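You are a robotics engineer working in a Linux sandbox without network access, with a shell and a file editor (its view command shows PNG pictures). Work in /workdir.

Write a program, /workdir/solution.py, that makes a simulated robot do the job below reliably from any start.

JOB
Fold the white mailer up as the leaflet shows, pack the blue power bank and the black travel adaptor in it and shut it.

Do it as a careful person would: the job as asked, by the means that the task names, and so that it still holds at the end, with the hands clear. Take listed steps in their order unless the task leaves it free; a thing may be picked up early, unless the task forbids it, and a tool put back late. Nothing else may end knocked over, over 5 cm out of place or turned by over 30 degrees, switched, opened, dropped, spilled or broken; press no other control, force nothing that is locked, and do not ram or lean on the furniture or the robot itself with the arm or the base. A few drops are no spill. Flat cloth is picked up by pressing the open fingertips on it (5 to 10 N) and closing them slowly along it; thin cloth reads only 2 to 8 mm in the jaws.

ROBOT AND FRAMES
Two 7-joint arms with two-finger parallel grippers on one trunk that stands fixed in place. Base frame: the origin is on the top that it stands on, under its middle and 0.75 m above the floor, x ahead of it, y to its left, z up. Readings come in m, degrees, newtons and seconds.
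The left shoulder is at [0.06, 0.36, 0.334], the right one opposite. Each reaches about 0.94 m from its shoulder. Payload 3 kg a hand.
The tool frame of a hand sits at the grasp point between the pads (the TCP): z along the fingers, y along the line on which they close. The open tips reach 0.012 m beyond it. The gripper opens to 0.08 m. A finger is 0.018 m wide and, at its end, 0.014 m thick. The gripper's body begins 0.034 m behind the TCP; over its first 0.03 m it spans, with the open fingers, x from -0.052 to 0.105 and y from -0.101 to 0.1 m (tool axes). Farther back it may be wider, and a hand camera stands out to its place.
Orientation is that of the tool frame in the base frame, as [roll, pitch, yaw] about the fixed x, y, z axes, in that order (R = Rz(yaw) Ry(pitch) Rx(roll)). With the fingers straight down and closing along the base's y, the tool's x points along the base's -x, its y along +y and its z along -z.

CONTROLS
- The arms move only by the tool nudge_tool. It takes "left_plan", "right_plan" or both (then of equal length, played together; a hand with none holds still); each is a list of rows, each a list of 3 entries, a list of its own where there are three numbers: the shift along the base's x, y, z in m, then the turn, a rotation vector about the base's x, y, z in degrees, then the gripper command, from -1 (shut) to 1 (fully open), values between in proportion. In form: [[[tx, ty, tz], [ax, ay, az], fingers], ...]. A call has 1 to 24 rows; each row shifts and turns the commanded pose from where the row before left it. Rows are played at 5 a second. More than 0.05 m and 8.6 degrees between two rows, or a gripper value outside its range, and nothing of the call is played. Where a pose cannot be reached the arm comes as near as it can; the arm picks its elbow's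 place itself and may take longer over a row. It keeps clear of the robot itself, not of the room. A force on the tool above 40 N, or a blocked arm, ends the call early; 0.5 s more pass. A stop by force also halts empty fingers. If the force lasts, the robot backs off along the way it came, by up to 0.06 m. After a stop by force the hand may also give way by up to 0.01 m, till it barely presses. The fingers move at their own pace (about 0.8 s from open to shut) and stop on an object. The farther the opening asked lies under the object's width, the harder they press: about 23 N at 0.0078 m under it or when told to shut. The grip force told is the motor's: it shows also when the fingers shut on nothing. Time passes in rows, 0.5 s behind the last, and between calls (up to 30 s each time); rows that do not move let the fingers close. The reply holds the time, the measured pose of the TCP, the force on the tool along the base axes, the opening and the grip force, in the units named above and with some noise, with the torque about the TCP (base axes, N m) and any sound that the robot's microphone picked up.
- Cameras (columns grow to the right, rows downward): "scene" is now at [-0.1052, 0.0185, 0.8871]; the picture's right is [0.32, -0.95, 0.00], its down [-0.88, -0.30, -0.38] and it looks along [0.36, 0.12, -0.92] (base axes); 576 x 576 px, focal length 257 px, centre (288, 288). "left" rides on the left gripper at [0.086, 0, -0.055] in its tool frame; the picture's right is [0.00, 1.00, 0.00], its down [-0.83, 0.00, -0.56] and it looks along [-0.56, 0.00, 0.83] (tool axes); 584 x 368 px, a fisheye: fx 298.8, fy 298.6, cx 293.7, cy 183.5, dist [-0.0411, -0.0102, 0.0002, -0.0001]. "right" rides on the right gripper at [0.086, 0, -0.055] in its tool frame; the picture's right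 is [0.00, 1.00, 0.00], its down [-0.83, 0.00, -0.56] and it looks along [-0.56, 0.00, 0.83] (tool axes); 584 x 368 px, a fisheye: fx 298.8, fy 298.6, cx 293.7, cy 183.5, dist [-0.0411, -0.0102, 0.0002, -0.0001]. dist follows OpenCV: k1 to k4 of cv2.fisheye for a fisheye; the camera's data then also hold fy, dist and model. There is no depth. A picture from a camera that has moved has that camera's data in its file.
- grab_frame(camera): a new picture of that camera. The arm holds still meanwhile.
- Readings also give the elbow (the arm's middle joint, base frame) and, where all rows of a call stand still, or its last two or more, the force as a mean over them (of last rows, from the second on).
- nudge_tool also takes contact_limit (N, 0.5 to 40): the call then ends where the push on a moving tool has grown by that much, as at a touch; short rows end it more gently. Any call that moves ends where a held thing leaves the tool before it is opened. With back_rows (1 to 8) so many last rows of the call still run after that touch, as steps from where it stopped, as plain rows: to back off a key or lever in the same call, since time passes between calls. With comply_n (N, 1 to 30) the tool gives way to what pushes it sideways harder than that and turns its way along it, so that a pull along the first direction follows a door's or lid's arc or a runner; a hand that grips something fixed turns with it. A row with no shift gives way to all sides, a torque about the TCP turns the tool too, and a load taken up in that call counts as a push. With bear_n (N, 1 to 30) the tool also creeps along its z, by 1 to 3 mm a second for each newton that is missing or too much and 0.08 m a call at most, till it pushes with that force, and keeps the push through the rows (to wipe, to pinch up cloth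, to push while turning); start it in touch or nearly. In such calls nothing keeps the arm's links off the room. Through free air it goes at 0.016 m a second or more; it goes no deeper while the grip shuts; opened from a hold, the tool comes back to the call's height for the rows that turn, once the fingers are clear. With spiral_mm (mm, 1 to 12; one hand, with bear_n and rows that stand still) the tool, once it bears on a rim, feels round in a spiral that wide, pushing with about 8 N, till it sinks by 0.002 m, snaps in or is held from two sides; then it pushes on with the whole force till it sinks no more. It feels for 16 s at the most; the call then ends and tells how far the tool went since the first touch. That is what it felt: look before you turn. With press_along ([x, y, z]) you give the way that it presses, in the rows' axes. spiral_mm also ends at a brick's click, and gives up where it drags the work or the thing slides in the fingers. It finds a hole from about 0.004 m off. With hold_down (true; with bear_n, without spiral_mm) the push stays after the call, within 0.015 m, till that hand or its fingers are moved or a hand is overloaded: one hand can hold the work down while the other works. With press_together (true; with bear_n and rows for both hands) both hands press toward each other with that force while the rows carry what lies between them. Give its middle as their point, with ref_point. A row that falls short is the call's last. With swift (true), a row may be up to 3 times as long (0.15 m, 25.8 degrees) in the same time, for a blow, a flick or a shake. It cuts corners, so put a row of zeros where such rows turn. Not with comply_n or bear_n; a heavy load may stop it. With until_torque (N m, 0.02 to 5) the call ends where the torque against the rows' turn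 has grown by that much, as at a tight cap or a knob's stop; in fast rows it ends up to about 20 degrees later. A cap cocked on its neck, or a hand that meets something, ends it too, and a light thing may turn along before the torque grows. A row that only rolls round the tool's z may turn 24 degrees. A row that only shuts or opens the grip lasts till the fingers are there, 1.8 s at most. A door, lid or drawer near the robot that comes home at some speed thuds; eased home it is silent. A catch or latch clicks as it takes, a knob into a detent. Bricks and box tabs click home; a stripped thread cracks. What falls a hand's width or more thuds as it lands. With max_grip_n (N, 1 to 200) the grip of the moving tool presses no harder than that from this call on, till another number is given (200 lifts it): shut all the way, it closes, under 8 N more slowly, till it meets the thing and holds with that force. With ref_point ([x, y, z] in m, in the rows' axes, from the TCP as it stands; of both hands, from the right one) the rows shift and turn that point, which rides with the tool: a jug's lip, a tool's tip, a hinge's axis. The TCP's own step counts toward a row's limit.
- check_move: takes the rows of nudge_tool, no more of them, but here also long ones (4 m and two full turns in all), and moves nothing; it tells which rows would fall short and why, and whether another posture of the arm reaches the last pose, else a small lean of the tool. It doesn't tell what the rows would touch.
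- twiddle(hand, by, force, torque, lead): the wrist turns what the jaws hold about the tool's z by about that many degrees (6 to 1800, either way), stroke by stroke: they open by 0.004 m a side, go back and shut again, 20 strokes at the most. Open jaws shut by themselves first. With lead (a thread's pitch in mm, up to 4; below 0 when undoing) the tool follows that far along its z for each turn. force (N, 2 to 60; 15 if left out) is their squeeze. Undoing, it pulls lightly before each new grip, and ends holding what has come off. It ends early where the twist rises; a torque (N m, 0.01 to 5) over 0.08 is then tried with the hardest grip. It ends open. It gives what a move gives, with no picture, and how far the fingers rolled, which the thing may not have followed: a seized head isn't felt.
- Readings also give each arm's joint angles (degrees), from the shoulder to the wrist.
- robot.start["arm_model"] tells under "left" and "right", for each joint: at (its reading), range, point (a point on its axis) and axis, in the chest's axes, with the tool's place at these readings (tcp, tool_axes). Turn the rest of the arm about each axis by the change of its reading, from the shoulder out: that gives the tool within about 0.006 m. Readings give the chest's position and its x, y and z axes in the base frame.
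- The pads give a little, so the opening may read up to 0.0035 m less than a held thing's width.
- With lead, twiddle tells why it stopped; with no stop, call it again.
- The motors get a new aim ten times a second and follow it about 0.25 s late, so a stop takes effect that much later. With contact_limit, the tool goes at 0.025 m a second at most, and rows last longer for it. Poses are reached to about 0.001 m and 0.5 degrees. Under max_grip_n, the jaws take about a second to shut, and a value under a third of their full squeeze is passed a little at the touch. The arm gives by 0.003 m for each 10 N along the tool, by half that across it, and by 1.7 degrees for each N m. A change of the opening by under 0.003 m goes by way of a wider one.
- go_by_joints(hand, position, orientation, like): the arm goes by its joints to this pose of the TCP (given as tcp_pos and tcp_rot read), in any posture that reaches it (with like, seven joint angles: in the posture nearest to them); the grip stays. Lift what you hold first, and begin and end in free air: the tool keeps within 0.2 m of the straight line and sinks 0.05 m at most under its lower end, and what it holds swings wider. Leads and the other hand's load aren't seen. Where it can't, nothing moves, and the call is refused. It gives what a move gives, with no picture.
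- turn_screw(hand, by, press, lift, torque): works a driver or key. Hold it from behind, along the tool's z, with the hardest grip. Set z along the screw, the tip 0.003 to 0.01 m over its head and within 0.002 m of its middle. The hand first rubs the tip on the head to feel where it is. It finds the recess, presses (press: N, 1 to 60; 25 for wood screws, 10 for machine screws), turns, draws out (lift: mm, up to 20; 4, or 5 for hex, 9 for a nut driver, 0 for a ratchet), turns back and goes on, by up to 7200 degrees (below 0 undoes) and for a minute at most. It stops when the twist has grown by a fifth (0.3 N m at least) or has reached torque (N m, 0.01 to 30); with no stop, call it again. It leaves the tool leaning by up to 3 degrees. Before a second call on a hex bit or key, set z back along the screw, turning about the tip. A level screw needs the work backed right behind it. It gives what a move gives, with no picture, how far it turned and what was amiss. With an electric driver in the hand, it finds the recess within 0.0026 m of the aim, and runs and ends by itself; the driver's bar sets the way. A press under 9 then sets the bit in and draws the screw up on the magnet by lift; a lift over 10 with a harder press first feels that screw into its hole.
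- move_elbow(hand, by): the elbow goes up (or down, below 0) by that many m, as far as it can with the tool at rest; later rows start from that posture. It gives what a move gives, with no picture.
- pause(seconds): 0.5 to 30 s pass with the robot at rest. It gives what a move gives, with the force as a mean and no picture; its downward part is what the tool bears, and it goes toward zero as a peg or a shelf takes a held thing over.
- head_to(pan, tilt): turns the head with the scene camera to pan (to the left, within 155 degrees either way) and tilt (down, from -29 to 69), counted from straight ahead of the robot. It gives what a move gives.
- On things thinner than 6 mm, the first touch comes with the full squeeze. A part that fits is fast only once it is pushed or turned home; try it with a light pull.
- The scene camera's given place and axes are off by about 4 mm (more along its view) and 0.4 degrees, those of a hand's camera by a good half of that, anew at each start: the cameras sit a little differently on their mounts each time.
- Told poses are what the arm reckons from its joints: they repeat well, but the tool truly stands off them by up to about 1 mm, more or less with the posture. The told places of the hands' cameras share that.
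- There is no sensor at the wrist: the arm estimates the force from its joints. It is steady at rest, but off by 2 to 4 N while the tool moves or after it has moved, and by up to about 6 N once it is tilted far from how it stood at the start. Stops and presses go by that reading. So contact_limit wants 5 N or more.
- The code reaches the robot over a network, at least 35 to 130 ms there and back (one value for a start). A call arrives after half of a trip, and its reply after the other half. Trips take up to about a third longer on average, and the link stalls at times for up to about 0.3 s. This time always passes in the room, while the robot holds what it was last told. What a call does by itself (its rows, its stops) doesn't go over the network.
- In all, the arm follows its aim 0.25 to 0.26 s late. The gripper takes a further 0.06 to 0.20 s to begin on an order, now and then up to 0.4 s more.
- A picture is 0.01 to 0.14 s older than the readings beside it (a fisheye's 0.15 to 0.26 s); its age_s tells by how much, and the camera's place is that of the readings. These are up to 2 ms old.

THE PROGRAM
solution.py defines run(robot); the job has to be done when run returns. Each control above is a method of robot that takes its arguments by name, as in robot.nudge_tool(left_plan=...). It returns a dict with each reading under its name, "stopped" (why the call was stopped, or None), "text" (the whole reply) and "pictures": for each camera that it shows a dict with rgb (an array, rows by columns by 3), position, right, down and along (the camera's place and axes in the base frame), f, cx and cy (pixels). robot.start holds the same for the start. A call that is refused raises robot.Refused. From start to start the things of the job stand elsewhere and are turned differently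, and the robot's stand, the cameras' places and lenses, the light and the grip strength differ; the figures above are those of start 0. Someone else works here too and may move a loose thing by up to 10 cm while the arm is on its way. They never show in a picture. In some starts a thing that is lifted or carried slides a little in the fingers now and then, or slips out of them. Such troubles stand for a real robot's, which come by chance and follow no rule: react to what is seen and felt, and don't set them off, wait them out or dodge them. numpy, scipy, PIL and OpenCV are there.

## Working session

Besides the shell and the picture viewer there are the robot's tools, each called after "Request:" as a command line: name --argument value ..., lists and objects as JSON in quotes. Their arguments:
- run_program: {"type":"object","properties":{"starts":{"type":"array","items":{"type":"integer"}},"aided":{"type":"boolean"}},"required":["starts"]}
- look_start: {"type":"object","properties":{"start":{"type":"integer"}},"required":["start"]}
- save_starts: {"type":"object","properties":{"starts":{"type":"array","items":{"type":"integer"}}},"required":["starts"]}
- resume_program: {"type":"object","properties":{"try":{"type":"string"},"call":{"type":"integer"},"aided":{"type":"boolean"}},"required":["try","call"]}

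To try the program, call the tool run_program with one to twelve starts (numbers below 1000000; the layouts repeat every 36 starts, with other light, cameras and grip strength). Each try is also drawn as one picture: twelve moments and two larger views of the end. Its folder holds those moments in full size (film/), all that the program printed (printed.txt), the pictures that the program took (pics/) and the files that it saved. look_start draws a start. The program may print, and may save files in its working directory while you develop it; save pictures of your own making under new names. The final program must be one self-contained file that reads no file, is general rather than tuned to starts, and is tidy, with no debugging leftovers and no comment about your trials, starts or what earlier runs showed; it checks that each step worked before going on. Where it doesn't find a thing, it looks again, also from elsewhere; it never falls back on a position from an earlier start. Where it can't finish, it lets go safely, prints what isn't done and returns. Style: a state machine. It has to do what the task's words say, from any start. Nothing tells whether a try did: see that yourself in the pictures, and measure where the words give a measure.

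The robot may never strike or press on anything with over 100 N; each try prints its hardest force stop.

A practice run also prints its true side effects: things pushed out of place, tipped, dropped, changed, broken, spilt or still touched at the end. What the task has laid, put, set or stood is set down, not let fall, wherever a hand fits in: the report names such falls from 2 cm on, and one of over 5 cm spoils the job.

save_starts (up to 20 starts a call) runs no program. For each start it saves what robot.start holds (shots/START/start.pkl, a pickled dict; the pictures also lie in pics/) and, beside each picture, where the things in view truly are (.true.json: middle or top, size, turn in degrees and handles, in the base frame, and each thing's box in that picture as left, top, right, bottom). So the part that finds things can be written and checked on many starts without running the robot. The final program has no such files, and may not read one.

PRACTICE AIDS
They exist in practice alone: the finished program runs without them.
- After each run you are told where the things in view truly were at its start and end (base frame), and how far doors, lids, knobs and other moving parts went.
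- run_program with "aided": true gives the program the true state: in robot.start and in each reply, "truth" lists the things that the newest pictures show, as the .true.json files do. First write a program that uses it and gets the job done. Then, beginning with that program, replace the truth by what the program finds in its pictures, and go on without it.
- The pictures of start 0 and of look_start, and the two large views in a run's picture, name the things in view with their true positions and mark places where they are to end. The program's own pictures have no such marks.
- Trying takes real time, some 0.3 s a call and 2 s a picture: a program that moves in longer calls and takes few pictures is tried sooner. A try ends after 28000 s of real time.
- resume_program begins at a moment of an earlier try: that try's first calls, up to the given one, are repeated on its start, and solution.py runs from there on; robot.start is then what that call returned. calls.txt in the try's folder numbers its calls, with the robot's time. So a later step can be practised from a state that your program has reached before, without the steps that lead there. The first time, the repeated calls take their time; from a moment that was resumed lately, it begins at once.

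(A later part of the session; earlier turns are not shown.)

```bash
cd /workdir; cat dev/src/b_arm.py dev/src/g_slide.py; cat dev/devtools.py dev/full_truth.py
```

```text
# ---------------------------------------------------------------------------- model of the arms

FOOT = {"left": vec(0.06, 0.36, 0), "right": vec(0.06, -0.36, 0)}
JOINT_LOW = vec(-164, -99, -164, 6, -164, -33, -209)
JOINT_HIGH = vec(164, 99, 164, 174, 164, 179, 119)
LINKS = ((0, 0.333, 0), (0, 0, -90), (0, 0.316, 90), (0.0825, 0, 90), (-0.0825, 0.384, -90), (0, 0, 90),
         (0.088, 0, 90))
# Capsules (link, end, end, radius); link 7 is the tool frame.
CAPSULES = ((0, (0, 0, -0.27), (0, 0, -0.2), 0.075), (0, (0, 0, -0.15), (0, 0, 0), 0.06),
            (0, (0, -0.07, 0), (0, 0.07, 0), 0.06), (2, (0, 0, -0.22), (0, 0, -0.07), 0.06),
            (2, (0.0825, -0.06, 0), (0.0825, 0.06, 0), 0.055), (4, (0, 0, -0.32), (0, 0, -0.2), 0.055),
            (4, (0, -0.04, -0.2), (0, -0.085, -0.05), 0.04), (4, (0, 0, 0), (0, -0.08, 0), 0.05),
            (5, (0.088, -0.01, 0), (0.088, 0.04, 0), 0.046), (6, (0, 0, 0.06), (0, 0, 0.09), 0.045),
            (7, (0, -0.075, -0.068), (0, 0.075, -0.068), 0.034), (7, (0.04, 0, -0.09), (0.088, 0, -0.062), 0.022))
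BALLS_EACH = 5
WRIST_BALLS = slice(6 * BALLS_EACH, None)
POST = np.array([(0, 0, 0.02, 0.05)] + [(x, 0, 0.085, 0.032) for x in (-0.08, -0.04, 0, 0.025, 0.048)]
                + [(-0.16 * (z - 0.1), 0, z, 0.022) for z in np.arange(0.12, 0.85, 0.03)])


def link_frames(hand, q):
    m = -SIDE[hand]
    angles = np.radians([m * q[0], q[1], m * q[2], -q[3], m * q[4], 180 - q[5], m * q[6] + 180])
    frame, frames = np.eye(4), []
    frame[:3, 3] = FOOT[hand] + 0.001 * UP
    for (a, d, twist), angle in zip(LINKS, angles):
        ct, st = math.cos(math.radians(twist)), math.sin(math.radians(twist))
        c, s = math.cos(angle), math.sin(angle)
        frame = frame @ np.array([[c, -s, 0, a], [s * ct, c * ct, -st, -st * d], [s * st, c * st, ct, ct * d],
                                  [0, 0, 0, 1]])
        frames.append(frame)
    tool = frame.copy()
    tool[:3, 3] += 0.2072 * frame[:3, 2]
    return frames + [tool]


def polar(hand, pose):
    """A pose as seen from the arm's foot: bearing, radius, height, twist of the hand and its lean."""
    offset = pose.p - FOOT[hand]
    azimuth = bearing(offset)
    R = about(UP, -azimuth) @ pose.R
    axis = np.cross(UP, -R[:, 2])
    lean = axis * math.degrees(math.acos(np.clip(-R[2, 2], -1, 1))) / max(np.linalg.norm(axis), 1e-9)
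    level = about(lean, -1) @ R
    twist = wrap(bearing(-level[:, 0]), -45 * SIDE[hand])
    return vec(azimuth, math.hypot(*offset[:2]), pose.p[2], twist, lean[0], lean[1])


def from_polar(hand, values):
    azimuth, radius, height, twist, lean_x, lean_y = values
    R = about(UP, azimuth) @ about(vec(lean_x, lean_y, 0), 1) @ about(UP, twist) @ DOWN
    return Pose(FOOT[hand] + radius * heading(azimuth) + height * UP, R)


def posture(hand, pose):
    """Joint angles with the elbow up that reach a pose, or None."""
    m = -SIDE[hand]
    azimuth, _, _, twist, _, _ = polar(hand, pose)
    q = vec(m * azimuth, 15, 0, 145, 0, 20, np.clip(-m * twist, -205, 115))
    for i in range(40):
        frames = link_frames(hand, q)
        tool = frames[7]
        error = np.r_[pose.p - tool[:3, 3], 0.3 * Rotation.from_matrix(pose.R @ tool[:3, :3].T).as_rotvec()]
        if i > 8 and np.linalg.norm(error) < 1e-4:
            return q
        axes = np.array([f[:3, 2] for f in frames[:7]]) * vec(m, 1, m, -1, m, -1, m)[:, None]
        arms = tool[:3, 3] - np.array([f[:3, 3] for f in frames[:7]])
        jacobian = np.vstack([np.cross(axes, arms).T, 0.3 * axes.T])
        inverse = jacobian.T @ np.linalg.inv(jacobian @ jacobian.T + 1e-5 * np.eye(6))
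        change = np.degrees(inverse @ error)
        if i < 8:
            change -= 0.6 * (np.eye(7) - inverse @ jacobian) @ (q * vec(0, 0, 1, 0, 1, 0, 0))
        q = np.clip(q + change * min(1, 20 / max(np.abs(change).max(), 1e-9)), JOINT_LOW, JOINT_HIGH)
    return None


def balls(hand, q):
    """The arm as balls: rows of x, y, z, radius."""
    frames, rows = link_frames(hand, q), []
    for link, a, b, radius in CAPSULES:
        points = np.linspace(a, b, BALLS_EACH) @ frames[link][:3, :3].T + frames[link][:3, 3]
        rows.append(np.c_[points, np.full(BALLS_EACH, radius)])
    return np.vstack(rows)


def gap_between(a, b):
    return float((np.linalg.norm(a[:, None, :3] - b[None, :, :3], axis=2) - a[:, None, 3] - b[None, :, 3]).min())


def clearance(hand, q, other_q):
    """The least room between an arm and its own foot, the post and the other arm."""
    own = balls(hand, q)
    return min(gap_between(own[WRIST_BALLS], own[:3 * BALLS_EACH]), gap_between(own, POST),
               gap_between(own, balls(OTHER[hand], other_q)) - 0.015)


# ---------------------------------------------------------------------------- moving the arms

OPEN = 0.08
HOVER = 0.2
ROOMY = 0.33


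def above(hand, pose, height):
    """The place at a height over a pose, moved away from the arm's foot where it would be cramped."""
    x, y, _ = pose.p - FOOT[hand]
    if math.hypot(x, y) < ROOMY and (x > 0.09 or pose.p[1] * SIDE[hand] > 0.1):
        x, y = (math.sqrt(ROOMY ** 2 - y ** 2), y) if abs(y) < 0.25 else vec(x, y) * ROOMY / math.hypot(x, y)
    return Pose(FOOT[hand] + (x, y, height), pose.R)


def rest_pose(hand):
    return Pose(FOOT[hand] + vec(0.36, 0, 0.26), attitude(0))


REST_POSTURE = {hand: posture(hand, rest_pose(hand)) for hand in HANDS}


class Rig:
    """Keeps track of the commanded poses and turns paths of poses into rows."""

    def __init__(self, robot):
        self.robot = robot
        self.reading = robot.start
        self.aim = {hand: self.pose(hand) for hand in HANDS}
        self.opening = {hand: self.gap(hand) for hand in HANDS}
        self.walls = (vec(-1, -1), vec(1, 1))
        self.clicks = 0

    def call(self, name, **arguments):
        reply = getattr(self.robot, name)(**arguments)
        if "time_s" in reply:
            self.reading = reply
            self.clicks += reply["text"].count("click")
        return reply

    def pose(self, hand):
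        R = Rotation.from_euler("xyz", self.reading[hand + "_tcp_rot"], degrees=True).as_matrix()
        return Pose(vec(*self.reading[hand + "_tcp_pos"]), R)

    def joints(self, hand):
        return vec(*self.reading[hand + "_joint angles"])

    def force(self, hand):
        return vec(*self.reading[hand + "_contact_force"])

    def gap(self, hand):
        return self.reading[hand + "_finger_gap"]

    def spaced(self, paths, step):
        """The paths cut into poses that lie no more than a row apart."""
        poses = {hand: [self.aim[hand]] for hand in paths}
        for i in range(max(len(path) for path in paths.values())):
            moves = {hand: between(poses[hand][-1], path[min(i, len(path) - 1)]) for hand, path in paths.items()}
            count = max(1, *(math.ceil(max(np.linalg.norm(shift) / step, np.linalg.norm(turn) / 8.4) - 1e-6)
                             for shift, turn in moves.values()))
            for hand, (shift, turn) in moves.items():
                p, R = poses[hand][-1]
                poses[hand] += [Pose(p + shift * k / count, about(turn, k / count) @ R) for k in range(1, count + 1)]
        return {hand: path[1:] for hand, path in poses.items()}

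    def play(self, poses, options):
        """Plays poses as rows; gives the number of the row at which it stopped, or None."""
        count = len(next(iter(poses.values())))
        size = math.ceil(count / math.ceil(count / 24))
        for first in range(0, count, size):
            plans = {}
            for hand, path in poses.items():
                part = [self.aim[hand]] + path[first:first + size]
                fingers = float(np.clip(2 * self.opening[hand] / OPEN - 1, -1, 1))
                plans[hand + "_plan"] = [[v.tolist() for v in between(a, b)] + [fingers] for a, b in zip(part, part[1:])]
                self.aim[hand] = part[-1]
            reply = self.call("nudge_tool", **plans, **options)
            if reply["stopped"] or "out of reach" in reply["text"]:
                self.aim.update({hand: self.pose(hand) for hand in (HANDS if reply["stopped"] else poses)})
                row = re.search(r"in row (\d+)", reply["stopped"] or "")
                return first + (int(row.group(1)) if row else size) - 1
        return None

    def move(self, paths, step=0.048, wait=0, **options):
        """Plays a pose or a list of poses for each hand named; False if it was stopped or fell short.

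        A hand that stands by takes up its press again after a stop. After a mere jolt the rest is tried more slowly.
        """
        paths = {hand: [path] if isinstance(path, Pose) else path for hand, path in paths.items()}
        standing = {hand: self.aim[hand] for hand in HANDS if hand not in paths}
        for attempt in range(3):
            poses = {hand: path + path[-1:] * wait for hand, path in self.spaced(paths, step).items()}
            row = self.play(poses, options)
            if row is None:
                return True
            reason = self.reading["stopped"] or ""
            jolt = "passed its limit" in reason and max(np.linalg.norm(self.force(hand)) for hand in HANDS) < 30
            for hand, press in standing.items():
                for _ in range(3):
                    if np.linalg.norm(self.aim[hand].p - press.p) > 0.0005:
                        self.play(self.spaced({hand: [press]}, 0.0015), {})
            if "contact_limit" in options or not (jolt or "left the tool" in reason):
                break
            off = sum(np.linalg.norm([pose.p - self.aim[hand].p for pose in path[:row + 1]], axis=1)
                      for hand, path in poses.items())
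            paths = {hand: path[int(np.argmin(off)):] for hand, path in poses.items()}
            step = min(step, 0.02) / 2
        return False

    def must(self, paths, **options):
        if not self.move(paths, **options):
            raise Trouble("a move was stopped or fell short")

    def feel(self, hand, pose, step=0.001, limit=5):
        """Moves a hand toward a pose; True if it touched something on the way."""
        return not self.move({hand: pose}, step=step, contact_limit=limit)

    def find_edge(self, hand, touching, outward):
        """Feels for an edge that the hand should meet at a pose; gives how much farther out it is."""
        for _ in range(3):
            if not self.feel(hand, shifted(touching, -0.008 * outward)):
                raise Trouble("the finger missed an edge")
            error = (self.pose(hand).p - touching.p) @ outward
            if error < 0.0025:
                break
        return error * outward

    def grip(self, hand, opening, **options):
        self.opening[hand] = opening
        self.move({hand: self.aim[hand]}, **options)

    def dwell(self, seconds=3):
        self.call("pause", seconds=seconds)

    def by(self, hand, shift, **options):
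        return self.move({hand: shifted(self.aim[hand], shift)}, **options)

    def travel(self, hand, goal):
        """Takes a hand through free air by its joints, which also puts its elbow right."""
        q = posture(hand, goal)
        if q is None:
            raise Trouble("the %s hand does not reach there" % hand)
        if np.linalg.norm(self.aim[hand].p - goal.p) > 0.002 or np.abs(q - self.joints(hand)).max() > 8:
            try:
                reply = self.call("go_by_joints", hand=hand, position=goal.p.tolist(), like=q.tolist(),
                                  orientation=Rotation.from_matrix(goal.R).as_euler("xyz", degrees=True).tolist())
                self.aim[hand] = self.pose(hand) if reply["stopped"] else goal
            except self.robot.Refused:
                self.swing(hand, goal)
        if np.linalg.norm(self.pose(hand).p - goal.p) > 0.005:
            self.must({hand: goal}, step=0.03)

    def passage(self, hand, goal):
        """The least room that an arm has on its way to a pose."""
        q = posture(hand, goal)
        way = [] if q is None else np.linspace(self.joints(hand), q, 9)[1:]
        return min((clearance(hand, step, self.joints(OTHER[hand])) for step in way), default=-1.0)

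    def spread(self, goals):
        """Takes both hands to their poses, first the one that has more room."""
        for hand in sorted(goals, key=lambda name: -self.passage(name, goals[name])):
            if self.passage(hand, goals[hand]) < -0.012:
                self.rest(hand)
            self.travel(hand, goals[hand])

    def swing(self, hand, goal):
        """Takes a hand round its own foot."""
        ends = polar(hand, self.aim[hand]), polar(hand, goal)
        self.must({hand: [from_polar(hand, values) for values in np.linspace(*ends, 16)[1:]]})

    def hover(self, hand, pose, opening):
        self.opening[hand] = opening
        self.travel(hand, above(hand, pose, max(HOVER, pose.p[2] + 0.03)))

    def descend(self, poses, over):
        """Brings hovering hands down to that far over their poses."""
        self.must({hand: [above(hand, pose, min(self.aim[hand].p[2], pose.p[2] + over + 0.02)),
                          shifted(pose, over * UP)] for hand, pose in poses.items()}, step=0.025)

    def leave(self, *hands, over=0.03):
        """Lifts hands straight up by that much, and then on to where they hover."""
        paths = {}
        for hand in hands:
            pose = self.aim[hand]
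            clear = pose.p[2] + over + 0.02
            if pose.p[2] < HOVER - 0.01:
                paths[hand] = [shifted(pose, over / 2 * UP), shifted(pose, over * UP), above(hand, pose, clear),
                               above(hand, pose, max(HOVER, clear))]
        if paths:
            self.must(paths)

    def rest(self, *hands):
        for hand in hands:
            self.travel(hand, rest_pose(hand))

    def press(self, hand, pose, depth=0.005):
        """Holds card down under fingertips that are to stand on it at a pose."""
        self.descend({hand: pose}, 0.003)
        self.must({hand: shifted(pose, -depth * UP)}, step=0.0015)

    def seat(self, poses):
        """Feels for the table under fingertips and sets them just clear of it; gives their heights."""
        self.descend(poses, 0.003)
        self.must({hand: shifted(pose, -0.003 * UP) for hand, pose in poses.items()}, step=0.001, wait=2)
        felt = {hand: self.pose(hand).p[2] - pose.p[2] for hand, pose in poses.items()}
        if max(felt.values()) > 0.002:
            raise Trouble("a fingertip came down on something")
        heights = {hand: (height if height > -0.002 else 0.0004) + 0.0008 for hand, height in felt.items()}
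        self.must({hand: shifted(pose, heights[hand] * UP) for hand, pose in poses.items()}, wait=1)
        return heights

    def let_go(self, *hands):
        """Opens what is pinched and takes the hands up."""
        for hand in hands:
            if self.aim[hand].p[2] < HOVER - 0.01:
                if self.gap(hand) > 0.0015:
                    self.grip(hand, min(OPEN, self.gap(hand) + 0.016), max_grip_n=200)
< truncated lines 314-357 >
...      turn = wrap(bearing(path[-1] - path[-2]) - bearing(path[2] - path[1])) if len(path) > 3 else 0

        def poses(yaw, points):
            return [tip_over(point, 0.0008, attitude(yaw + turn * share))
                    for point, share in zip(points, np.linspace(0, 1, len(points)))]

        def comfort(yaw):
            return min(rig.ease(hand, pose) for pose in poses(yaw, ends)) - abs(wrap(yaw)) / 1000

        way = poses(max((way_in + quarter for quarter in (0, 90, 180, 270)), key=comfort), path)
        self.come_down(hand, way[0])
        rig.move({hand: way[0]}, step=0.002)
        rig.move({hand: way}, step=0.009)
        away = path[-2] - path[-1]
        rig.by(hand, np.r_[0.004 * away / np.linalg.norm(away), 0.003])
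        rig.leave(hand)

    def drag_pose(self, spots, shift):
        """The first of the spots that a hand, on a corner of its fingertip, can take along the shift."""
        best = (-math.inf, None, None)
        for rank, spot in enumerate(spots):
            for hand in sorted(HANDS, key=lambda name: -(spot[1] + shift[1] / 2) * SIDE[name]):
                outward = bearing(spot + shift / 2 - FOOT[hand])
                for toward in (outward / 2, 0, outward):
                    pose = tip_over(spot, CARD, attitude(toward + 30 * SIDE[hand], 22, toward))
                    ease = min(self.rig.ease(hand, place) for place in (pose, shifted(pose, shift), above(hand, pose, HOVER)))
                    best = max(best, (min(ease, 0.5) - 0.01 * rank, hand, pose), key=lambda option: option[0])
                    if ease >= 0.5:
                        return hand, pose
        if best[0] < 0:
            raise Trouble("no hand reaches the mailer")
        return best[1:]

    def drag(self, place, shift):
        """Drags from a spot in line with the blank's middle, so that it turns little."""
        rig, room = self.rig, self.eyes.room
        shift = vec(shift[0], shift[1], 0)
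        shift *= min(1.03, 0.24 / np.linalg.norm(shift))
        spots = place.spread(DRAG_SPOTS)
        arm = spots - place.spread(MIDDLE)
        aside = np.abs(arm[:, 0] * shift[1] - arm[:, 1] * shift[0]) / np.linalg.norm(shift)
        usable = np.all([(room.inside(points) > 0.02) & (points[:, 0] > 0.125)
                         & (np.linalg.norm(points - FOOT[hand][:2], axis=1) > 0.24)
                         for points in (spots, spots + shift[:2]) for hand in HANDS], 0)
        order = np.argsort(3 * aside + np.linalg.norm(arm, axis=1) + 10 * ~usable)[:16]
        hand, pose = self.drag_pose([np.r_[spot, 0] for spot in spots[order]], shift)
        self.come_down(hand, pose)
        if rig.move({hand: shifted(pose, -0.003 * UP)}, step=0.0015):
            rig.by(hand, shift, step=0.006)
        rig.leave(hand)
        self.eyes.expect(place.moved(shift))

    def slide(self, place, goal):
        """One push or drag that takes the blank toward its goal."""
        hand, path, way_in = plan_slide(place, goal, self.eyes.room_for(None))
        if hand:
            self.push(hand, path, way_in)
        else:
            self.drag(place, path)


# ============================================================ DEV ONLY
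LOG = open('log.txt', 'w')
np.set_printoptions(precision=4, suppress=True, linewidth=200)
def log(*a):
    print(*a, file=LOG); LOG.flush()
SH={'front wall':'F','back wall':'B','lid':'L','tuck flap':'T','left front ear':'lfe','right front ear':'rfe','left back ear':'lbe','right back ear':'rbe','left outer wall':'lo','left wall top':'lt','left inner wall':'li','right outer wall':'ro','right wall top':'rt','right inner wall':'ri','left lid wing':'lw','right lid wing':'rw'}
class DevRig(Rig):
    def __init__(s, robot):
        s.pool = set(); s.n = 0; s.things = {}; s.ang = {}; s.seen = {}; s.verbose = False; s.box = None
        super().__init__(robot); s.take(robot.start)
        for h in HANDS:
            if robot.start[h + '_grip_force'] > 3: s.opening[h] = 0
    def take(s, r):
        tr = r.get('truth', [])
        if isinstance(tr, dict): tr = tr.get('things', [])
        s.seen = {}; s.fresh = set()
        for t in tr:
            n = t['name']; s.things[n] = t; s.fresh.add(n); s.pool.add(n)
            if n == 'white mailer': s.box = Place(t['centre'][0], t['centre'][1], t['yaw']); s.tilt = (t.get('tilt'), t['centre'][2])
            elif n.startswith('white mailer ') and n[13:] in SH: s.ang[SH[n[13:]]] = s.seen[SH[n[13:]]] = t['now']
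        Y = []
        for n, t in s.things.items():
            if n in s.fresh and n[13:] in ('front wall', 'back wall', 'left outer wall', 'right outer wall'):
                Y.append((n[13:], vec(*t['pivot'])))
        s.pivots = dict(Y)
    def call(s, name, **kw):
        try: r = super().call(name, **kw)
        except s.robot.Refused as e:
            log('   REFUSED', name, str(e)[:200]); raise
        s.n += 1; s.take(r)
        extra = ' '.join(l for l in r['text'].split('\n') if not l.startswith(('hardest press','left_','right_','time_s','chest','head pan','pictures','truth','left joints','right joints','stopped','stops so far')))
        if name != 'grab_frame' and (r.get('stopped') or extra.strip()): log(f'   [{s.n}] {name}', r.get('stopped') and str(r['stopped'])[:110] or '', extra[:220])
        return r
    def say(s, tag, hands='lr'):
        r = s.reading; o = f"[{s.n}] {tag} t={r['time_s']:.0f}"
        for h in HANDS:
            if h[0] in hands:
                o += f" | {h[0]} {np.round(s.pose(h).p*1000).astype(int).tolist()} F{np.round(s.force(h)).astype(int).tolist()} g{s.gap(h)*1000:.0f}".replace(', ', ',')
                if 'q' in hands: o += ' q' + str(np.round(s.joints(h)).astype(int).tolist()).replace(' ', '')
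        b = s.box
        log(o, f'| box {b.x*1000:.0f},{b.y*1000:.0f},{b.yaw:.0f}' + (f' tilt{s.tilt}' if s.tilt[0] else '') if b else '', ' '.join(f'{k}={v:.0f}' for k, v in sorted(s.seen.items()) if abs(v) > 1.5))
    def must(s, paths, **k):
        try: super().must(paths, **k)
        finally:
            if s.verbose: s.say('      .', ''.join(h[0] for h in HANDS if h in paths or s.aim[h].p[2] < 0.1))
    def look(s, c='scene'): return s.call('grab_frame', camera=c)
LONG={'F':'front','B':'back','L':'lid','T':'tuck','lfe':'left front ear','rfe':'right front ear','lbe':'left back ear','rbe':'right back ear','lo':'left outer','lt':'left top','li':'left inner','ro':'right outer','rt':'right top','ri':'right inner','lw':'left wing','rw':'right wing'}
import pickle
RECORDS=[]
def record(kind, rig, views, **more):
    RECORDS.append(dict(kind=kind, n=rig.n, t=rig.reading['time_s'], state=getattr(rig,'state',None), views=[v if isinstance(v, dict) else v.note for v in views], box=rig.box and tuple(fine_box(rig)), ang=dict(rig.ang), things={k:v for k,v in rig.things.items() if k in (BANK.name, ADAPTOR.name)}, fresh=set(rig.pool), **more))
    pickle.dump(RECORDS, open('records.pkl','wb'))
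def note(rig, camera, picture):
    return dict(camera=camera, sum=int(np.asarray(picture['rgb'], np.int64).sum()), joints={h: rig.joints(h).tolist() for h in HANDS}, poses={h: (rig.pose(h).p.tolist(), rig.pose(h).R.tolist()) for h in HANDS}, gaps={h: rig.gap(h) for h in HANDS})
def perr(p, x, y, yaw, ways=1): return '%.1f,%.1f,%.1f' % (1000 * (p.x - x), 1000 * (p.y - y), wrap(ways * (p.yaw - yaw)) / ways)
class LogEyes(Eyes):
    """real perception, recorded"""
    def view(s, camera, picture):
        v = super().view(camera, picture); v.note = note(s.rig, camera, picture); return v
    def shoot(s, *c):
        s.rig.pool = set(); return super().shoot(*c)
    def rec(s, kind, views, **more):
        record(kind, s.rig, views, mounts={**{c: m.copy() for c, m in s.mounts.items()}, **{'w' + c: m.copy() for c, m in s.woods.items()}}, before=s.shape and as_state(s.shape), table=s.room and s.room.table, **more)
    def read_room(s, views):
        s.rec('room', views); s.quiet = True; super().read_room(views); s.quiet = False; log('  table', np.round(s.room.table, 3)); pickle.dump(s.room.clutter, open('clutter.pkl', 'wb'))
        for it in ITEMS: s.tell(it)
    quiet = False
    def tell(s, it):
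        t = s.rig.things.get(it.name); p = s.places.get(it)
        log('  item', it.name[:5], p and '%.3f,%.3f,%.0f' % p, t and p and 'err ' + perr(p, *t['centre'][:2], t['yaw'], it.ways), t and (t['centre'][2] > 0.015 or t['centre'][2] < 0.01 or t['tilt']) and t or '')
    def read_item(s, it, views):
        super().read_item(it, views)
        if not s.quiet: s.rec('item', views, item=it.name); s.tell(it)
    def read_blank(s, views):
        s.rec('blank', views); ok = super().read_blank(views)
        log('[%d] blank t=%.0f' % (s.rig.n, s.rig.reading['time_s']), ok and '%.3f,%.3f,%.1f' % s.shape.place, ok and s.rig.box and 'err ' + perr(s.shape.place, *fine_box(s.rig))); return ok
    def read_mounts(s, views):
        if not s.quiet: s.rec('mounts', views)
        super().read_mounts(views)
    subst = True
    def truth_shape(s):
        rig = s.rig; return Shape(Place(*map(float, fine_box(rig))), {v: rig.ang.get(k, 0.0) for k, v in LONG.items()})
    def read_shape(s, views, sought):
        rig = s.rig; s.rec('shape', views, sought=list(sought), fast=list(s.fast)); ok = super().read_shape(views, sought)
        if not rig.box:
            log('[%d] SHAPE t=%.0f' % (rig.n, rig.reading['time_s']), ok, '%.3f,%.3f,%.1f' % s.shape.place, ' '.join('%s=%.0f' % (k, s.shape.angles[v]) for k, v in LONG.items() if abs(s.shape.angles[v]) > 3)); return ok
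        T = s.truth_shape(); d = as_state(s.shape) - as_state(T); d[2] = wrap(d[2]); rig.seen = dict(rig.ang)
        errs = ' '.join('%s%+.0f' % (k, d[ENTRY[v]]) for k, v in LONG.items() if abs(d[ENTRY[v]]) > 4.5 and k[1:] not in ('t', 'i'))
        bad = not ok or np.linalg.norm(d[:2]) > 0.006 or abs(d[2]) > 3 or any(abs(d[ENTRY[v]]) > 20 for k, v in LONG.items() if k[1:] not in ('t', 'i'))
        rig.say('SHAPE%d %.2f err %s %s%s' % (len(views), share_seen(views, as_state(s.shape)), perr(s.shape.place, *T.place), errs, ' PERR' * int(bad)), '')
        if bad and s.subst: s.shape = T; return True
        return ok
    def packed(s):
        out = super().packed(); true = {}
        for it in ITEMS:
            t = s.rig.things.get(it.name); b = s.shape.place
            if t:
                X, Y = turned(vec(*t['centre'][:2]) - (b.x, b.y), -b.yaw)
                if abs(X) < 0.08 and abs(Y) < 0.06: true[it] = X
        log('  packed', {k.name[:5]: round(v, 3) for k, v in out.items()}, 'true', {k.name[:5]: round(float(v), 3) for k, v in true.items()}, 'PERR' if s.rig.box and set(out) != set(true) else '')
        return true if s.rig.box and s.subst and set(out) != set(true) else out
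    def still_there(s, views):
        s.rec('confirm', views); ok = super().still_there(views); b = s.rig.box
        if b and ok != near(b, s.shape.place, 0.009, 4):
            s.rig.say('confirm %s PERR' % ok, '')
            if s.subst: return not ok
        return ok
class DevJob(Job):
    def __init__(s, rig, eyes):
        super().__init__(rig, eyes)
        for name in s.STATES: setattr(s, name, s.wrapped(name, getattr(s, name)))
        for obj, names in ((s.handler, 'draw_out pick carry set_down pack'), (s.slider, 'push drag'), (s.folder, 'prise bend take_wing drop_wing take_front drop_front turn_ear gather_ears lift_side roll_side catch_side squeeze_side crease_back squeeze_again raise_lid tuck_lid press_lid')):
            for name in names.split(): setattr(obj, name, s.traced(name, getattr(obj, name)))
    def wrapped(s, name, f):
        def g():
            e = s.eyes; SNAPS[s.rig.n] = dict(state=name, mounts={c: m.tolist() for c, m in e.mounts.items()}, woods={c: m.tolist() for c, m in e.woods.items()}, table=e.room and tuple(map(float, e.room.table)), clutter=e.room and np.packbits(e.room.clutter).tobytes(), places={i.name: tuple(map(float, p)) for i, p in e.places.items()}, shape=e.shape and as_state(e.shape).tolist(), things=dict(s.rig.things), ang=dict(s.rig.ang), box=s.rig.box and tuple(s.rig.box), fast=list(e.fast), clicks=s.rig.clicks); pickle.dump(SNAPS, open('snaps.pkl', 'wb'))
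            s.rig.state = name; log('== %s [%d] t=%.0f' % (name, s.rig.n, s.rig.reading['time_s']))
            try: return f()
            except Trouble as e:
                import traceback
                s.rig.say('TROUBLE %s @%s' % (e, '>'.join('%s:%d' % (x.name, x.lineno) for x in traceback.extract_tb(e.__traceback__)[1:] if x.name != 'g')), 'lrq'); raise
        return g
    def traced(s, name, f):
        def g(*a, **k):
            was = s.rig.verbose; s.rig.verbose = name in VERBOSE
            try: r = f(*a, **k)
            finally: s.rig.verbose = was
            s.rig.say('  ' + name, ''); return r
        return g
def run(robot):
    import traceback
    try: experiment(robot)
    except Exception: log(traceback.format_exc())
def fine_box(rig):
    """box place from the pivots of the parts"""
    P = {'front wall': (0, -0.0615), 'back wall': (0, 0.0615), 'left outer wall': (-0.093, 0), 'right outer wall': (0.093, 0)}
    flat = {'tuck flap': (0, 0.254), 'lid': (0, 0.134), 'left lid wing': (-0.082, 0.194), 'right lid wing': (0.082, 0.194)}
    b = rig.box; A = [(0, 0)]; W = [(b.x, b.y)]
    for n, t in rig.things.items():
        if n in rig.pool and 'pivot' in t and t['pivot'][2] < 0.0035:
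            loc = turned(vec(*t['pivot'][:2]) - (b.x, b.y), -b.yaw)
            if n[13:] in P or n[13:] in flat: A.append({**P, **flat}[n[13:]]); W.append(t['pivot'][:2])
    A, W = np.array(A, float), np.array(W, float); a, w = A - A.mean(0), W - W.mean(0)
    if len(A) < 3: return b
    yaw = math.degrees(math.atan2((a[:,0]*w[:,1]-a[:,1]*w[:,0]).sum(), (a*w).sum())); o = W.mean(0) - turned(A.mean(0), yaw)
    res = np.abs(turned(A, yaw) + o - W).max()
    if res > 0.002: log('   fine_box residual', res)
    return Place(o[0], o[1], yaw)

SNAPS = {}
VERBOSE = ('tuck_lid', 'raise_lid', 'lift_side', 'catch_side', 'squeeze_side', 'squeeze_again', 'gather_ears', 'prise', 'bend', 'crease_back')
def restore(rig, eyes, blob, n):
    import base64, zlib
    d = pickle.loads(zlib.decompress(base64.b64decode(blob))); rig.n = n
    for c in CAMERAS: eyes.mounts[c][:] = d['mounts'][c]; eyes.woods[c][:] = d['woods'][c]
    eyes.room = Room(d['table'], np.unpackbits(np.frombuffer(d['clutter'], np.uint8))[:Room.SHAPE[0] * Room.SHAPE[1]].reshape(Room.SHAPE) > 0)
    rig.walls = eyes.room.walls(); eyes.fast = d.get('fast', of('left', LOCKED) + of('right', LOCKED)); rig.clicks = d.get('clicks', 2)
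    eyes.places = {i: Place(*d['places'][i.name]) for i in ITEMS if i.name in d['places']}; eyes.shape = as_shape(np.array(d['shape']))
    rig.things = {**d['things'], **rig.things}; rig.ang = {**d['ang'], **rig.ang}; rig.box = rig.box or (d['box'] and Place(*d['box']))
    return d['state']
def experiment(robot):
    rig = DevRig(robot); DevJob(rig, LogEyes(rig)).run(); rig.look(); rig.say('end')
```

```bash
cd /workdir; sed -n 305,340p dev/src/b_arm.py; sed -n 1,30p dev/src/g_slide.py; for k in 57 40; do echo "--- $k"; awk '/== front/{p=1} /== left_ears/{p=0} p' runs/072_start$k/log.txt | grep -v '^\[[0-9]*\]       \.' | cut -c1-220; done
```

```text
        self.must({hand: shifted(pose, heights[hand] * UP) for hand, pose in poses.items()}, wait=1)
        return heights

    def let_go(self, *hands):
        """Opens what is pinched and takes the hands up."""
        for hand in hands:
            if self.aim[hand].p[2] < HOVER - 0.01:
                if self.gap(hand) > 0.0015:
                    self.grip(hand, min(OPEN, self.gap(hand) + 0.016), max_grip_n=200)
                self.by(hand, 0.04 * UP, step=0.01)
                self.move({hand: above(hand, self.aim[hand], max(HOVER, self.aim[hand].p[2]))}, step=0.025)

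    def ease(self, hand, pose):
        """How far a pose keeps from the joints' ends and from the rest of the robot: 1 is ample, under 0 too little."""
        q = posture(hand, pose)
        if q is None:
            return -1.0
        joints = min((q - JOINT_LOW).min(), (JOINT_HIGH - q).min() + 2, (q[5] + 9) * 1.2, (100 - abs(q[4])) / 2)
        room = clearance(hand, q, REST_POSTURE[OTHER[hand]])
        body = balls(hand, q)
        walls = (np.minimum(body[:, :2] - self.walls[0], self.walls[1] - body[:, :2]) - body[:, 3:]).min()
        return min(1.0, (joints - 4) / 12, (room - 0.012) / 0.03, walls / 0.02)

    def can_work(self, hand, *poses):
        """Whether a hand comes down on the first of these poses and reaches them all with ease."""
        way = (above(hand, poses[0], HOVER), shifted(poses[0], 0.06 * UP))
        return all(self.ease(hand, pose) > 0.3 for pose in poses + way)




# ---------------------------------------------------------------------------- sliding the flat blank

DRAG_SPOTS = np.array([(X, Y) for X in np.arange(-0.2, 0.21, 0.025) for Y in np.arange(-0.105, 0.29, 0.025)
                       if cv2.pointPolygonTest(OUTLINE.astype(np.float32), (X, Y), True) > 0.02])


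class Slider:
    """Shifts and turns the blank on the table with a shut hand."""

    def __init__(self, rig, eyes):
        self.rig, self.eyes = rig, eyes

    def come_down(self, hand, pose):
        rig = self.rig
        rig.rest(OTHER[hand])
        rig.hover(hand, pose, 0)
        rig.descend({hand: pose}, 0.004)

    def push(self, hand, path, way_in):
        rig = self.rig
        ends = (path[0], path[len(path) // 2], path[-1])
        turn = wrap(bearing(path[-1] - path[-2]) - bearing(path[2] - path[1])) if len(path) > 3 else 0

        def poses(yaw, points):
            return [tip_over(point, 0.0008, attitude(yaw + turn * share))
                    for point, share in zip(points, np.linspace(0, 1, len(points)))]

        def comfort(yaw):
--- 57
== front [279] t=524
   [290] nudge_tool stopped in row 12 (right hand): the force on the tool changed by as much as was asked; the commanded pose now  
[294]   prise t=553 | box 298,-40,-89 B=67 L=-74 lw=86
[298]   bend t=563 | box 298,-40,-89 B=67 L=-74 lw=86
== front [303] t=571
[310] SHAPE3 0.90 err 0.2,0.8,-0.1  t=578 | box 292,-40,-89 B=65 L=-75 T=60 lw=86 rw=87
   [321] nudge_tool stopped in row 12 (right hand): the force on the tool changed by as much as was asked; the commanded pose now  
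[325]   prise t=608 | box 295,-40,-89 B=64 L=-75 lw=86
[329]   bend t=617 | box 295,-40,-89 B=64 L=-75 lw=86
== front [334] t=626
[341] SHAPE3 0.90 err 0.4,0.7,0.0  t=633 | box 291,-39,-89 B=64 L=-75 T=60 lw=86 rw=87
   [352] nudge_tool stopped in row 13 (right hand): the force on the tool changed by as much as was asked; the commanded pose now  
[356]   prise t=662 | box 294,-39,-88 B=63 L=-76 lw=86
[360]   bend t=672 | box 294,-39,-88 B=63 L=-76 lw=86
== front [365] t=680
[372] SHAPE3 0.90 err 0.0,0.5,0.1  t=687 | box 291,-39,-88 B=63 L=-76 T=60 lw=86 rw=87
   [383] nudge_tool stopped in row 12 (right hand): the force on the tool changed by as much as was asked; the commanded pose now  
[387]   prise t=716 | box 293,-39,-87 B=63 F=6 L=-76 lw=86
[391]   bend t=726 | box 297,-38,-86 B=63 F=8 L=-76 lw=86
== front [396] t=734
[403] SHAPE3 0.89 err -0.2,0.4,0.1  t=741 | box 293,-38,-87 B=63 F=8 L=-76 T=60 lw=86 rw=86
   [414] nudge_tool stopped in row 13 (right hand): the force on the tool changed by as much as was asked; the commanded pose now  
[418]   prise t=771 | box 295,-38,-86 B=62 F=19 L=-76 lw=86
[422]   bend t=780 | box 297,-38,-86 B=62 F=38 L=-76 lw=86
== front [427] t=789
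[434] SHAPE3 0.90 err 0.1,0.8,0.1  t=796 | box 291,-38,-86 B=62 F=38 L=-76 T=60 lw=86 rw=86
[442]   take_wing t=808 | box 291,-37,-86 B=62 F=38 L=-76 T=59 lw=86 rw=90
[445]   drop_wing t=812 | box 292,-40,-90 B=62 F=38 L=-76 T=59 lw=86 rw=87
== front [445] t=812
[452] SHAPE3 0.89 err 0.3,0.7,-0.0  t=819 | box 292,-40,-90 B=62 F=38 L=-76 T=59 lw=86 rw=87
[464]   bend t=846 | box 293,-40,-90 B=62 F=79 L=-76 lw=86
== front [469] t=854
[476] SHAPE3 0.88 err 0.4,0.8,0.1  t=862 | box 290,-41,-89 B=62 F=79 L=-76 T=59 lw=86 rw=87
--- 40
== front [276] t=536
   [285] nudge_tool stopped in row 6 (right hand): the force on the tool passed its limit at 40 N (the readings are from after the 
   [289] nudge_tool stopped in row 12 (right hand): the force on the tool changed by as much as was asked; the commanded pose now  
[293]   prise t=571 | box 296,-40,-89 B=67 L=-73 lw=85
[297]   bend t=580 | box 296,-40,-89 B=67 L=-73 lw=85
== front [302] t=589
[309] SHAPE3 0.92 err -0.1,0.1,0.1  t=596 | box 291,-39,-89 B=65 L=-75 T=59 lw=84 rw=88
   [318] nudge_tool stopped in row 6 (right hand): the force on the tool passed its limit at 40 N (the readings are from after the 
   [322] nudge_tool stopped in row 11 (right hand): the force on the tool changed by as much as was asked; the commanded pose now  
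[326]   prise t=630 | box 293,-39,-89 B=65 L=-75 lw=84
[330]   bend t=640 | box 293,-39,-89 B=65 L=-75 lw=84
== front [335] t=648
[342] SHAPE3 0.92 err 0.0,0.2,-0.1  t=656 | box 290,-39,-89 B=65 L=-75 T=59 lw=84 rw=88
   [353] nudge_tool stopped in row 13 (right hand): the force on the tool changed by as much as was asked; the commanded pose now  
[357]   prise t=686 | box 293,-39,-88 B=65 F=7 L=-75 lw=84
[361]   bend t=696 | box 303,-36,-85 B=64 F=32 L=-75 lw=84
== front [366] t=704
[373] SHAPE3 0.92 err 0.1,0.2,-0.1  t=712 | box 298,-36,-86 B=64 F=32 L=-76 T=59 lw=84 rw=88
[381]   take_wing t=724 | box 298,-36,-86 B=64 F=32 L=-76 T=59 lw=84 rw=90
[384]   drop_wing t=728 | box 293,-40,-90 B=64 F=31 L=-76 T=59 lw=84 rw=89
== front [384] t=728
[391] SHAPE3 0.92 err -0.3,0.2,-0.0  t=736 | box 293,-40,-90 B=64 F=31 L=-76 T=59 lw=84 rw=89
[403]   bend t=764 | box 293,-40,-90 B=64 F=79 L=-76 lw=84
== front [408] t=772
[415] SHAPE3 0.92 err -0.2,0.4,-0.1  t=780 | box 290,-40,-90 B=64 F=79 L=-76 T=59 lw=84 rw=89
```

```bash
cd /workdir; for k in 36 41 48 52 55 60 38 40 43 46 45 57; do echo "--- $k"; awk '/== front/{p=1} /== left_ears/{p=0} p' runs/072_start$k/log.txt | grep -E 'prise|bend' | sed -E 's/t=[0-9]+ \| //; s/L=-?[0-9]+//; s/[lr]w=[0-9]+//g; s/T=[0-9]+//' | cut -c1-70 | tr '\n' ';' ; echo; done; echo; awk '/== front/{p=1} /== left_ears/{p=0} p' runs/072_start57/log.txt | head -16 | cut -c1-220;  awk '/== front \[396/{p=1} /== left_ears/{p=0} p' runs/072_start57/log.txt | head -16 | cut -c1-220
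```

```text
--- 36
[277]   prise box 297,-39,-89 B=67 F=6  ;[281]   bend box 297,-39,-89 B=67 F=6  ;[308]   prise box 294,-39,-89 B=65 F=19  ;[312]   bend box 296,-40,-88 B=65 F=38  ;[336]   bend box 292,-40,-89 B=64 F=79  ;
--- 41
[251]   prise box 293,-41,-89 B=66 F=7  ;[255]   bend box 301,-39,-87 B=66 F=23  ;[279]   bend box 299,-39,-87 B=65 F=79  ;
--- 48
[269]   prise box 289,-40,-90 B=66 F=7  ;[273]   bend box 298,-38,-87 B=66 F=31  ;[297]   bend box 299,-38,-87 B=66 F=79  ;
--- 52
[322]   prise box 288,-42,-89 B=64 F=9  ;[326]   bend box 296,-39,-87 B=64 F=34  ;[350]   bend box 296,-40,-87 B=64 F=79  ;
--- 55
[228]   prise box 296,-40,-89 B=67  ;[232]   bend box 296,-40,-89 B=67  ;[261]   prise box 296,-40,-88 B=66  ;[265]   bend box 296,-40,-88 B=66  ;[292]   prise box 295,-39,-88 B=65 F=3  ;[296]   bend box 295,-39,-88 B=65 F=3  ;[323]   prise box 293,-39,-87 B=64 F=17  ;[327]   bend box 295,-40,-87 B=64 F=38  ;[351]   bend box 292,-40,-87 B=64 F=78  ;
--- 60
[252]   prise box 289,-41,-90 B=67  ;[256]   bend box 289,-41,-90 B=67  ;[283]   prise box 293,-40,-89 B=66 F=7  ;[287]   bend box 302,-37,-86 B=66 F=32  ;[311]   bend box 300,-38,-86 B=66 F=79  ;
--- 38
[301]   prise box 297,-41,-89 B=66  ;[305]   bend box 297,-41,-89 B=66  ;[332]   prise box 294,-41,-88 B=64 F=2  ;[336]   bend box 294,-41,-88 B=64 F=2  ;[363]   prise box 294,-41,-88 B=64 F=16  ;[367]   bend box 296,-41,-87 B=64 F=37  ;[391]   bend box 293,-41,-87 B=63 F=79  ;
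--- 40
[293]   prise box 296,-40,-89 B=67  ;[297]   bend box 296,-40,-89 B=67  ;[326]   prise box 293,-39,-89 B=65  ;[330]   bend box 293,-39,-89 B=65  ;[357]   prise box 293,-39,-88 B=65 F=7  ;[361]   bend box 303,-36,-85 B=64 F=32  ;[403]   bend box 293,-40,-90 B=64 F=79  ;
--- 43
[286]   prise box 297,-41,-89 B=67  ;[290]   bend box 297,-41,-89 B=67  ;[319]   prise box 295,-40,-89 B=65 F=5  ;[323]   bend box 295,-40,-89 B=65 F=5  ;[350]   prise box 294,-40,-88 B=63 F=18  ;[354]   bend box 295,-40,-88 B=63 F=38  ;[378]   bend box 292,-40,-88 B=63 F=79  ;
--- 46
[349]   prise box 294,-42,-89 B=66 F=6  ;[353]   bend box 294,-42,-89 B=66 F=6  ;[380]   prise box 293,-42,-88 B=65 F=19  ;[384]   bend box 294,-42,-88 B=65 F=38  ;[408]   bend box 291,-43,-88 B=64 F=79  ;
--- 45
[224]   prise box 289,-41,-89 B=67 F=7  ;[228]   bend box 294,-40,-88 B=66 F=8  ;[257]   prise box 295,-40,-87 B=66 F=18  ;[261]   bend box 297,-40,-87 B=66 F=38  ;[285]   bend box 290,-40,-87 B=65 F=79  ;
--- 57
[294]   prise box 298,-40,-89 B=67  ;[298]   bend box 298,-40,-89 B=67  ;[325]   prise box 295,-40,-89 B=64  ;[329]   bend box 295,-40,-89 B=64  ;[356]   prise box 294,-39,-88 B=63  ;[360]   bend box 294,-39,-88 B=63  ;[387]   prise box 293,-39,-87 B=63 F=6  ;[391]   bend box 297,-38,-86 B=63 F=8  ;[418]   prise box 295,-38,-86 B=62 F=19  ;[422]   bend box 297,-38,-86 B=62 F=38  ;[464]   bend box 293,-40,-90 B=62 F=79  ;

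== front [279] t=524
[287]       . t=540 | l [264,81,15] F[-2,-1,22] g80 | r [139,-65,15] F[-1,-1,2] g0 | box 296,-40,-90 B=67 L=-74 lw=86
[288]       . t=542 | l [264,81,15] F[-3,0,22] g80 | r [140,-65,12] F[-2,-3,12] g0 | box 296,-40,-90 B=67 L=-74 lw=86
[289]       . t=543 | l [264,81,15] F[-3,0,22] g80 | r [140,-65,13] F[-2,-1,1] g0 | box 296,-40,-90 B=67 L=-74 lw=86
   [290] nudge_tool stopped in row 12 (right hand): the force on the tool changed by as much as was asked; the commanded pose now  
[292]       . t=549 | l [264,81,15] F[-3,0,22] g80 | r [150,-65,13] F[-6,-3,2] g0 | box 297,-40,-90 B=67 L=-74 lw=86
[293]       . t=552 | l [264,81,15] F[-2,0,22] g80 | r [172,-64,64] F[-1,0,0] g0 | box 298,-40,-89 B=67 L=-74 lw=86
[294]       . t=553 | l [264,81,15] F[-3,-1,21] g80 | r [139,-64,57] F[0,-1,2] g0 | box 298,-40,-89 B=67 L=-74 lw=86
[294]   prise t=553 | box 298,-40,-89 B=67 L=-74 lw=86
[295]       . t=554 | l [264,81,15] F[-3,0,22] g80 | r [144,-65,24] F[0,-1,2] g0 | box 298,-40,-89 B=67 L=-74 lw=86
[296]       . t=558 | l [264,81,15] F[-4,0,22] g80 | r [203,-64,71] F[-1,-1,1] g0 | box 298,-40,-89 B=67 lw=86
[298]       . t=563 | l [264,81,15] F[-3,0,22] g80 | r [156,-64,31] F[0,-1,2] g0 | box 298,-40,-89 B=67 L=-74 lw=86
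[298]   bend t=563 | box 298,-40,-89 B=67 L=-74 lw=86
== front [303] t=571
[310] SHAPE3 0.90 err 0.2,0.8,-0.1  t=578 | box 292,-40,-89 B=65 L=-75 T=60 lw=86 rw=87
[318]       . t=595 | l [258,81,15] F[-4,3,23] g80 | r [136,-66,16] F[0,-1,2] g0 | box 292,-40,-89 B=65 L=-75 lw=86
== front [396] t=734
[403] SHAPE3 0.89 err -0.2,0.4,0.1  t=741 | box 293,-38,-87 B=63 F=8 L=-76 T=60 lw=86 rw=86
[411]       . t=758 | l [254,81,15] F[-2,2,18] g80 | r [139,-72,16] F[-1,-1,1] g0 | box 293,-38,-87 B=63 F=8 L=-76 lw=86
[412]       . t=760 | l [254,81,15] F[-1,2,18] g80 | r [139,-72,12] F[0,-3,14] g0 | box 293,-38,-87 B=63 F=8 L=-76 lw=86
[413]       . t=761 | l [254,81,15] F[-1,2,19] g80 | r [139,-72,13] F[-2,-1,1] g0 | box 293,-38,-87 B=63 F=8 L=-76 lw=86
   [414] nudge_tool stopped in row 13 (right hand): the force on the tool changed by as much as was asked; the commanded pose now  
[416]       . t=767 | l [255,80,15] F[1,0,21] g80 | r [151,-71,14] F[-5,-2,2] g0 | box 295,-38,-86 B=62 F=8 L=-76 lw=86
[417]       . t=770 | l [255,80,15] F[1,0,21] g80 | r [172,-70,64] F[-4,-2,-1] g0 | box 295,-38,-86 B=62 F=48 L=-76 lw=86
[418]       . t=771 | l [255,80,15] F[1,0,19] g80 | r [138,-72,56] F[-1,-1,0] g0 | box 295,-38,-86 B=62 F=19 L=-76 lw=86
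[418]   prise t=771 | box 295,-38,-86 B=62 F=19 L=-76 lw=86
[419]       . t=772 | l [255,80,15] F[0,0,21] g80 | r [145,-72,24] F[-1,-1,2] g0 | box 295,-38,-86 B=62 F=19 L=-76 lw=86
[420]       . t=775 | l [256,80,15] F[2,-1,21] g80 | r [200,-69,70] F[-7,-3,-1] g0 | box 297,-38,-86 B=62 F=71 lfe=-13 lw=86
[422]       . t=780 | l [256,80,15] F[0,-2,20] g80 | r [155,-70,32] F[0,-2,1] g0 | box 297,-38,-86 B=62 F=38 L=-76 lw=86
[422]   bend t=780 | box 297,-38,-86 B=62 F=38 L=-76 lw=86
== front [427] t=789
[434] SHAPE3 0.90 err 0.1,0.8,0.1  t=796 | box 291,-38,-86 B=62 F=38 L=-76 T=60 lw=86 rw=86
```

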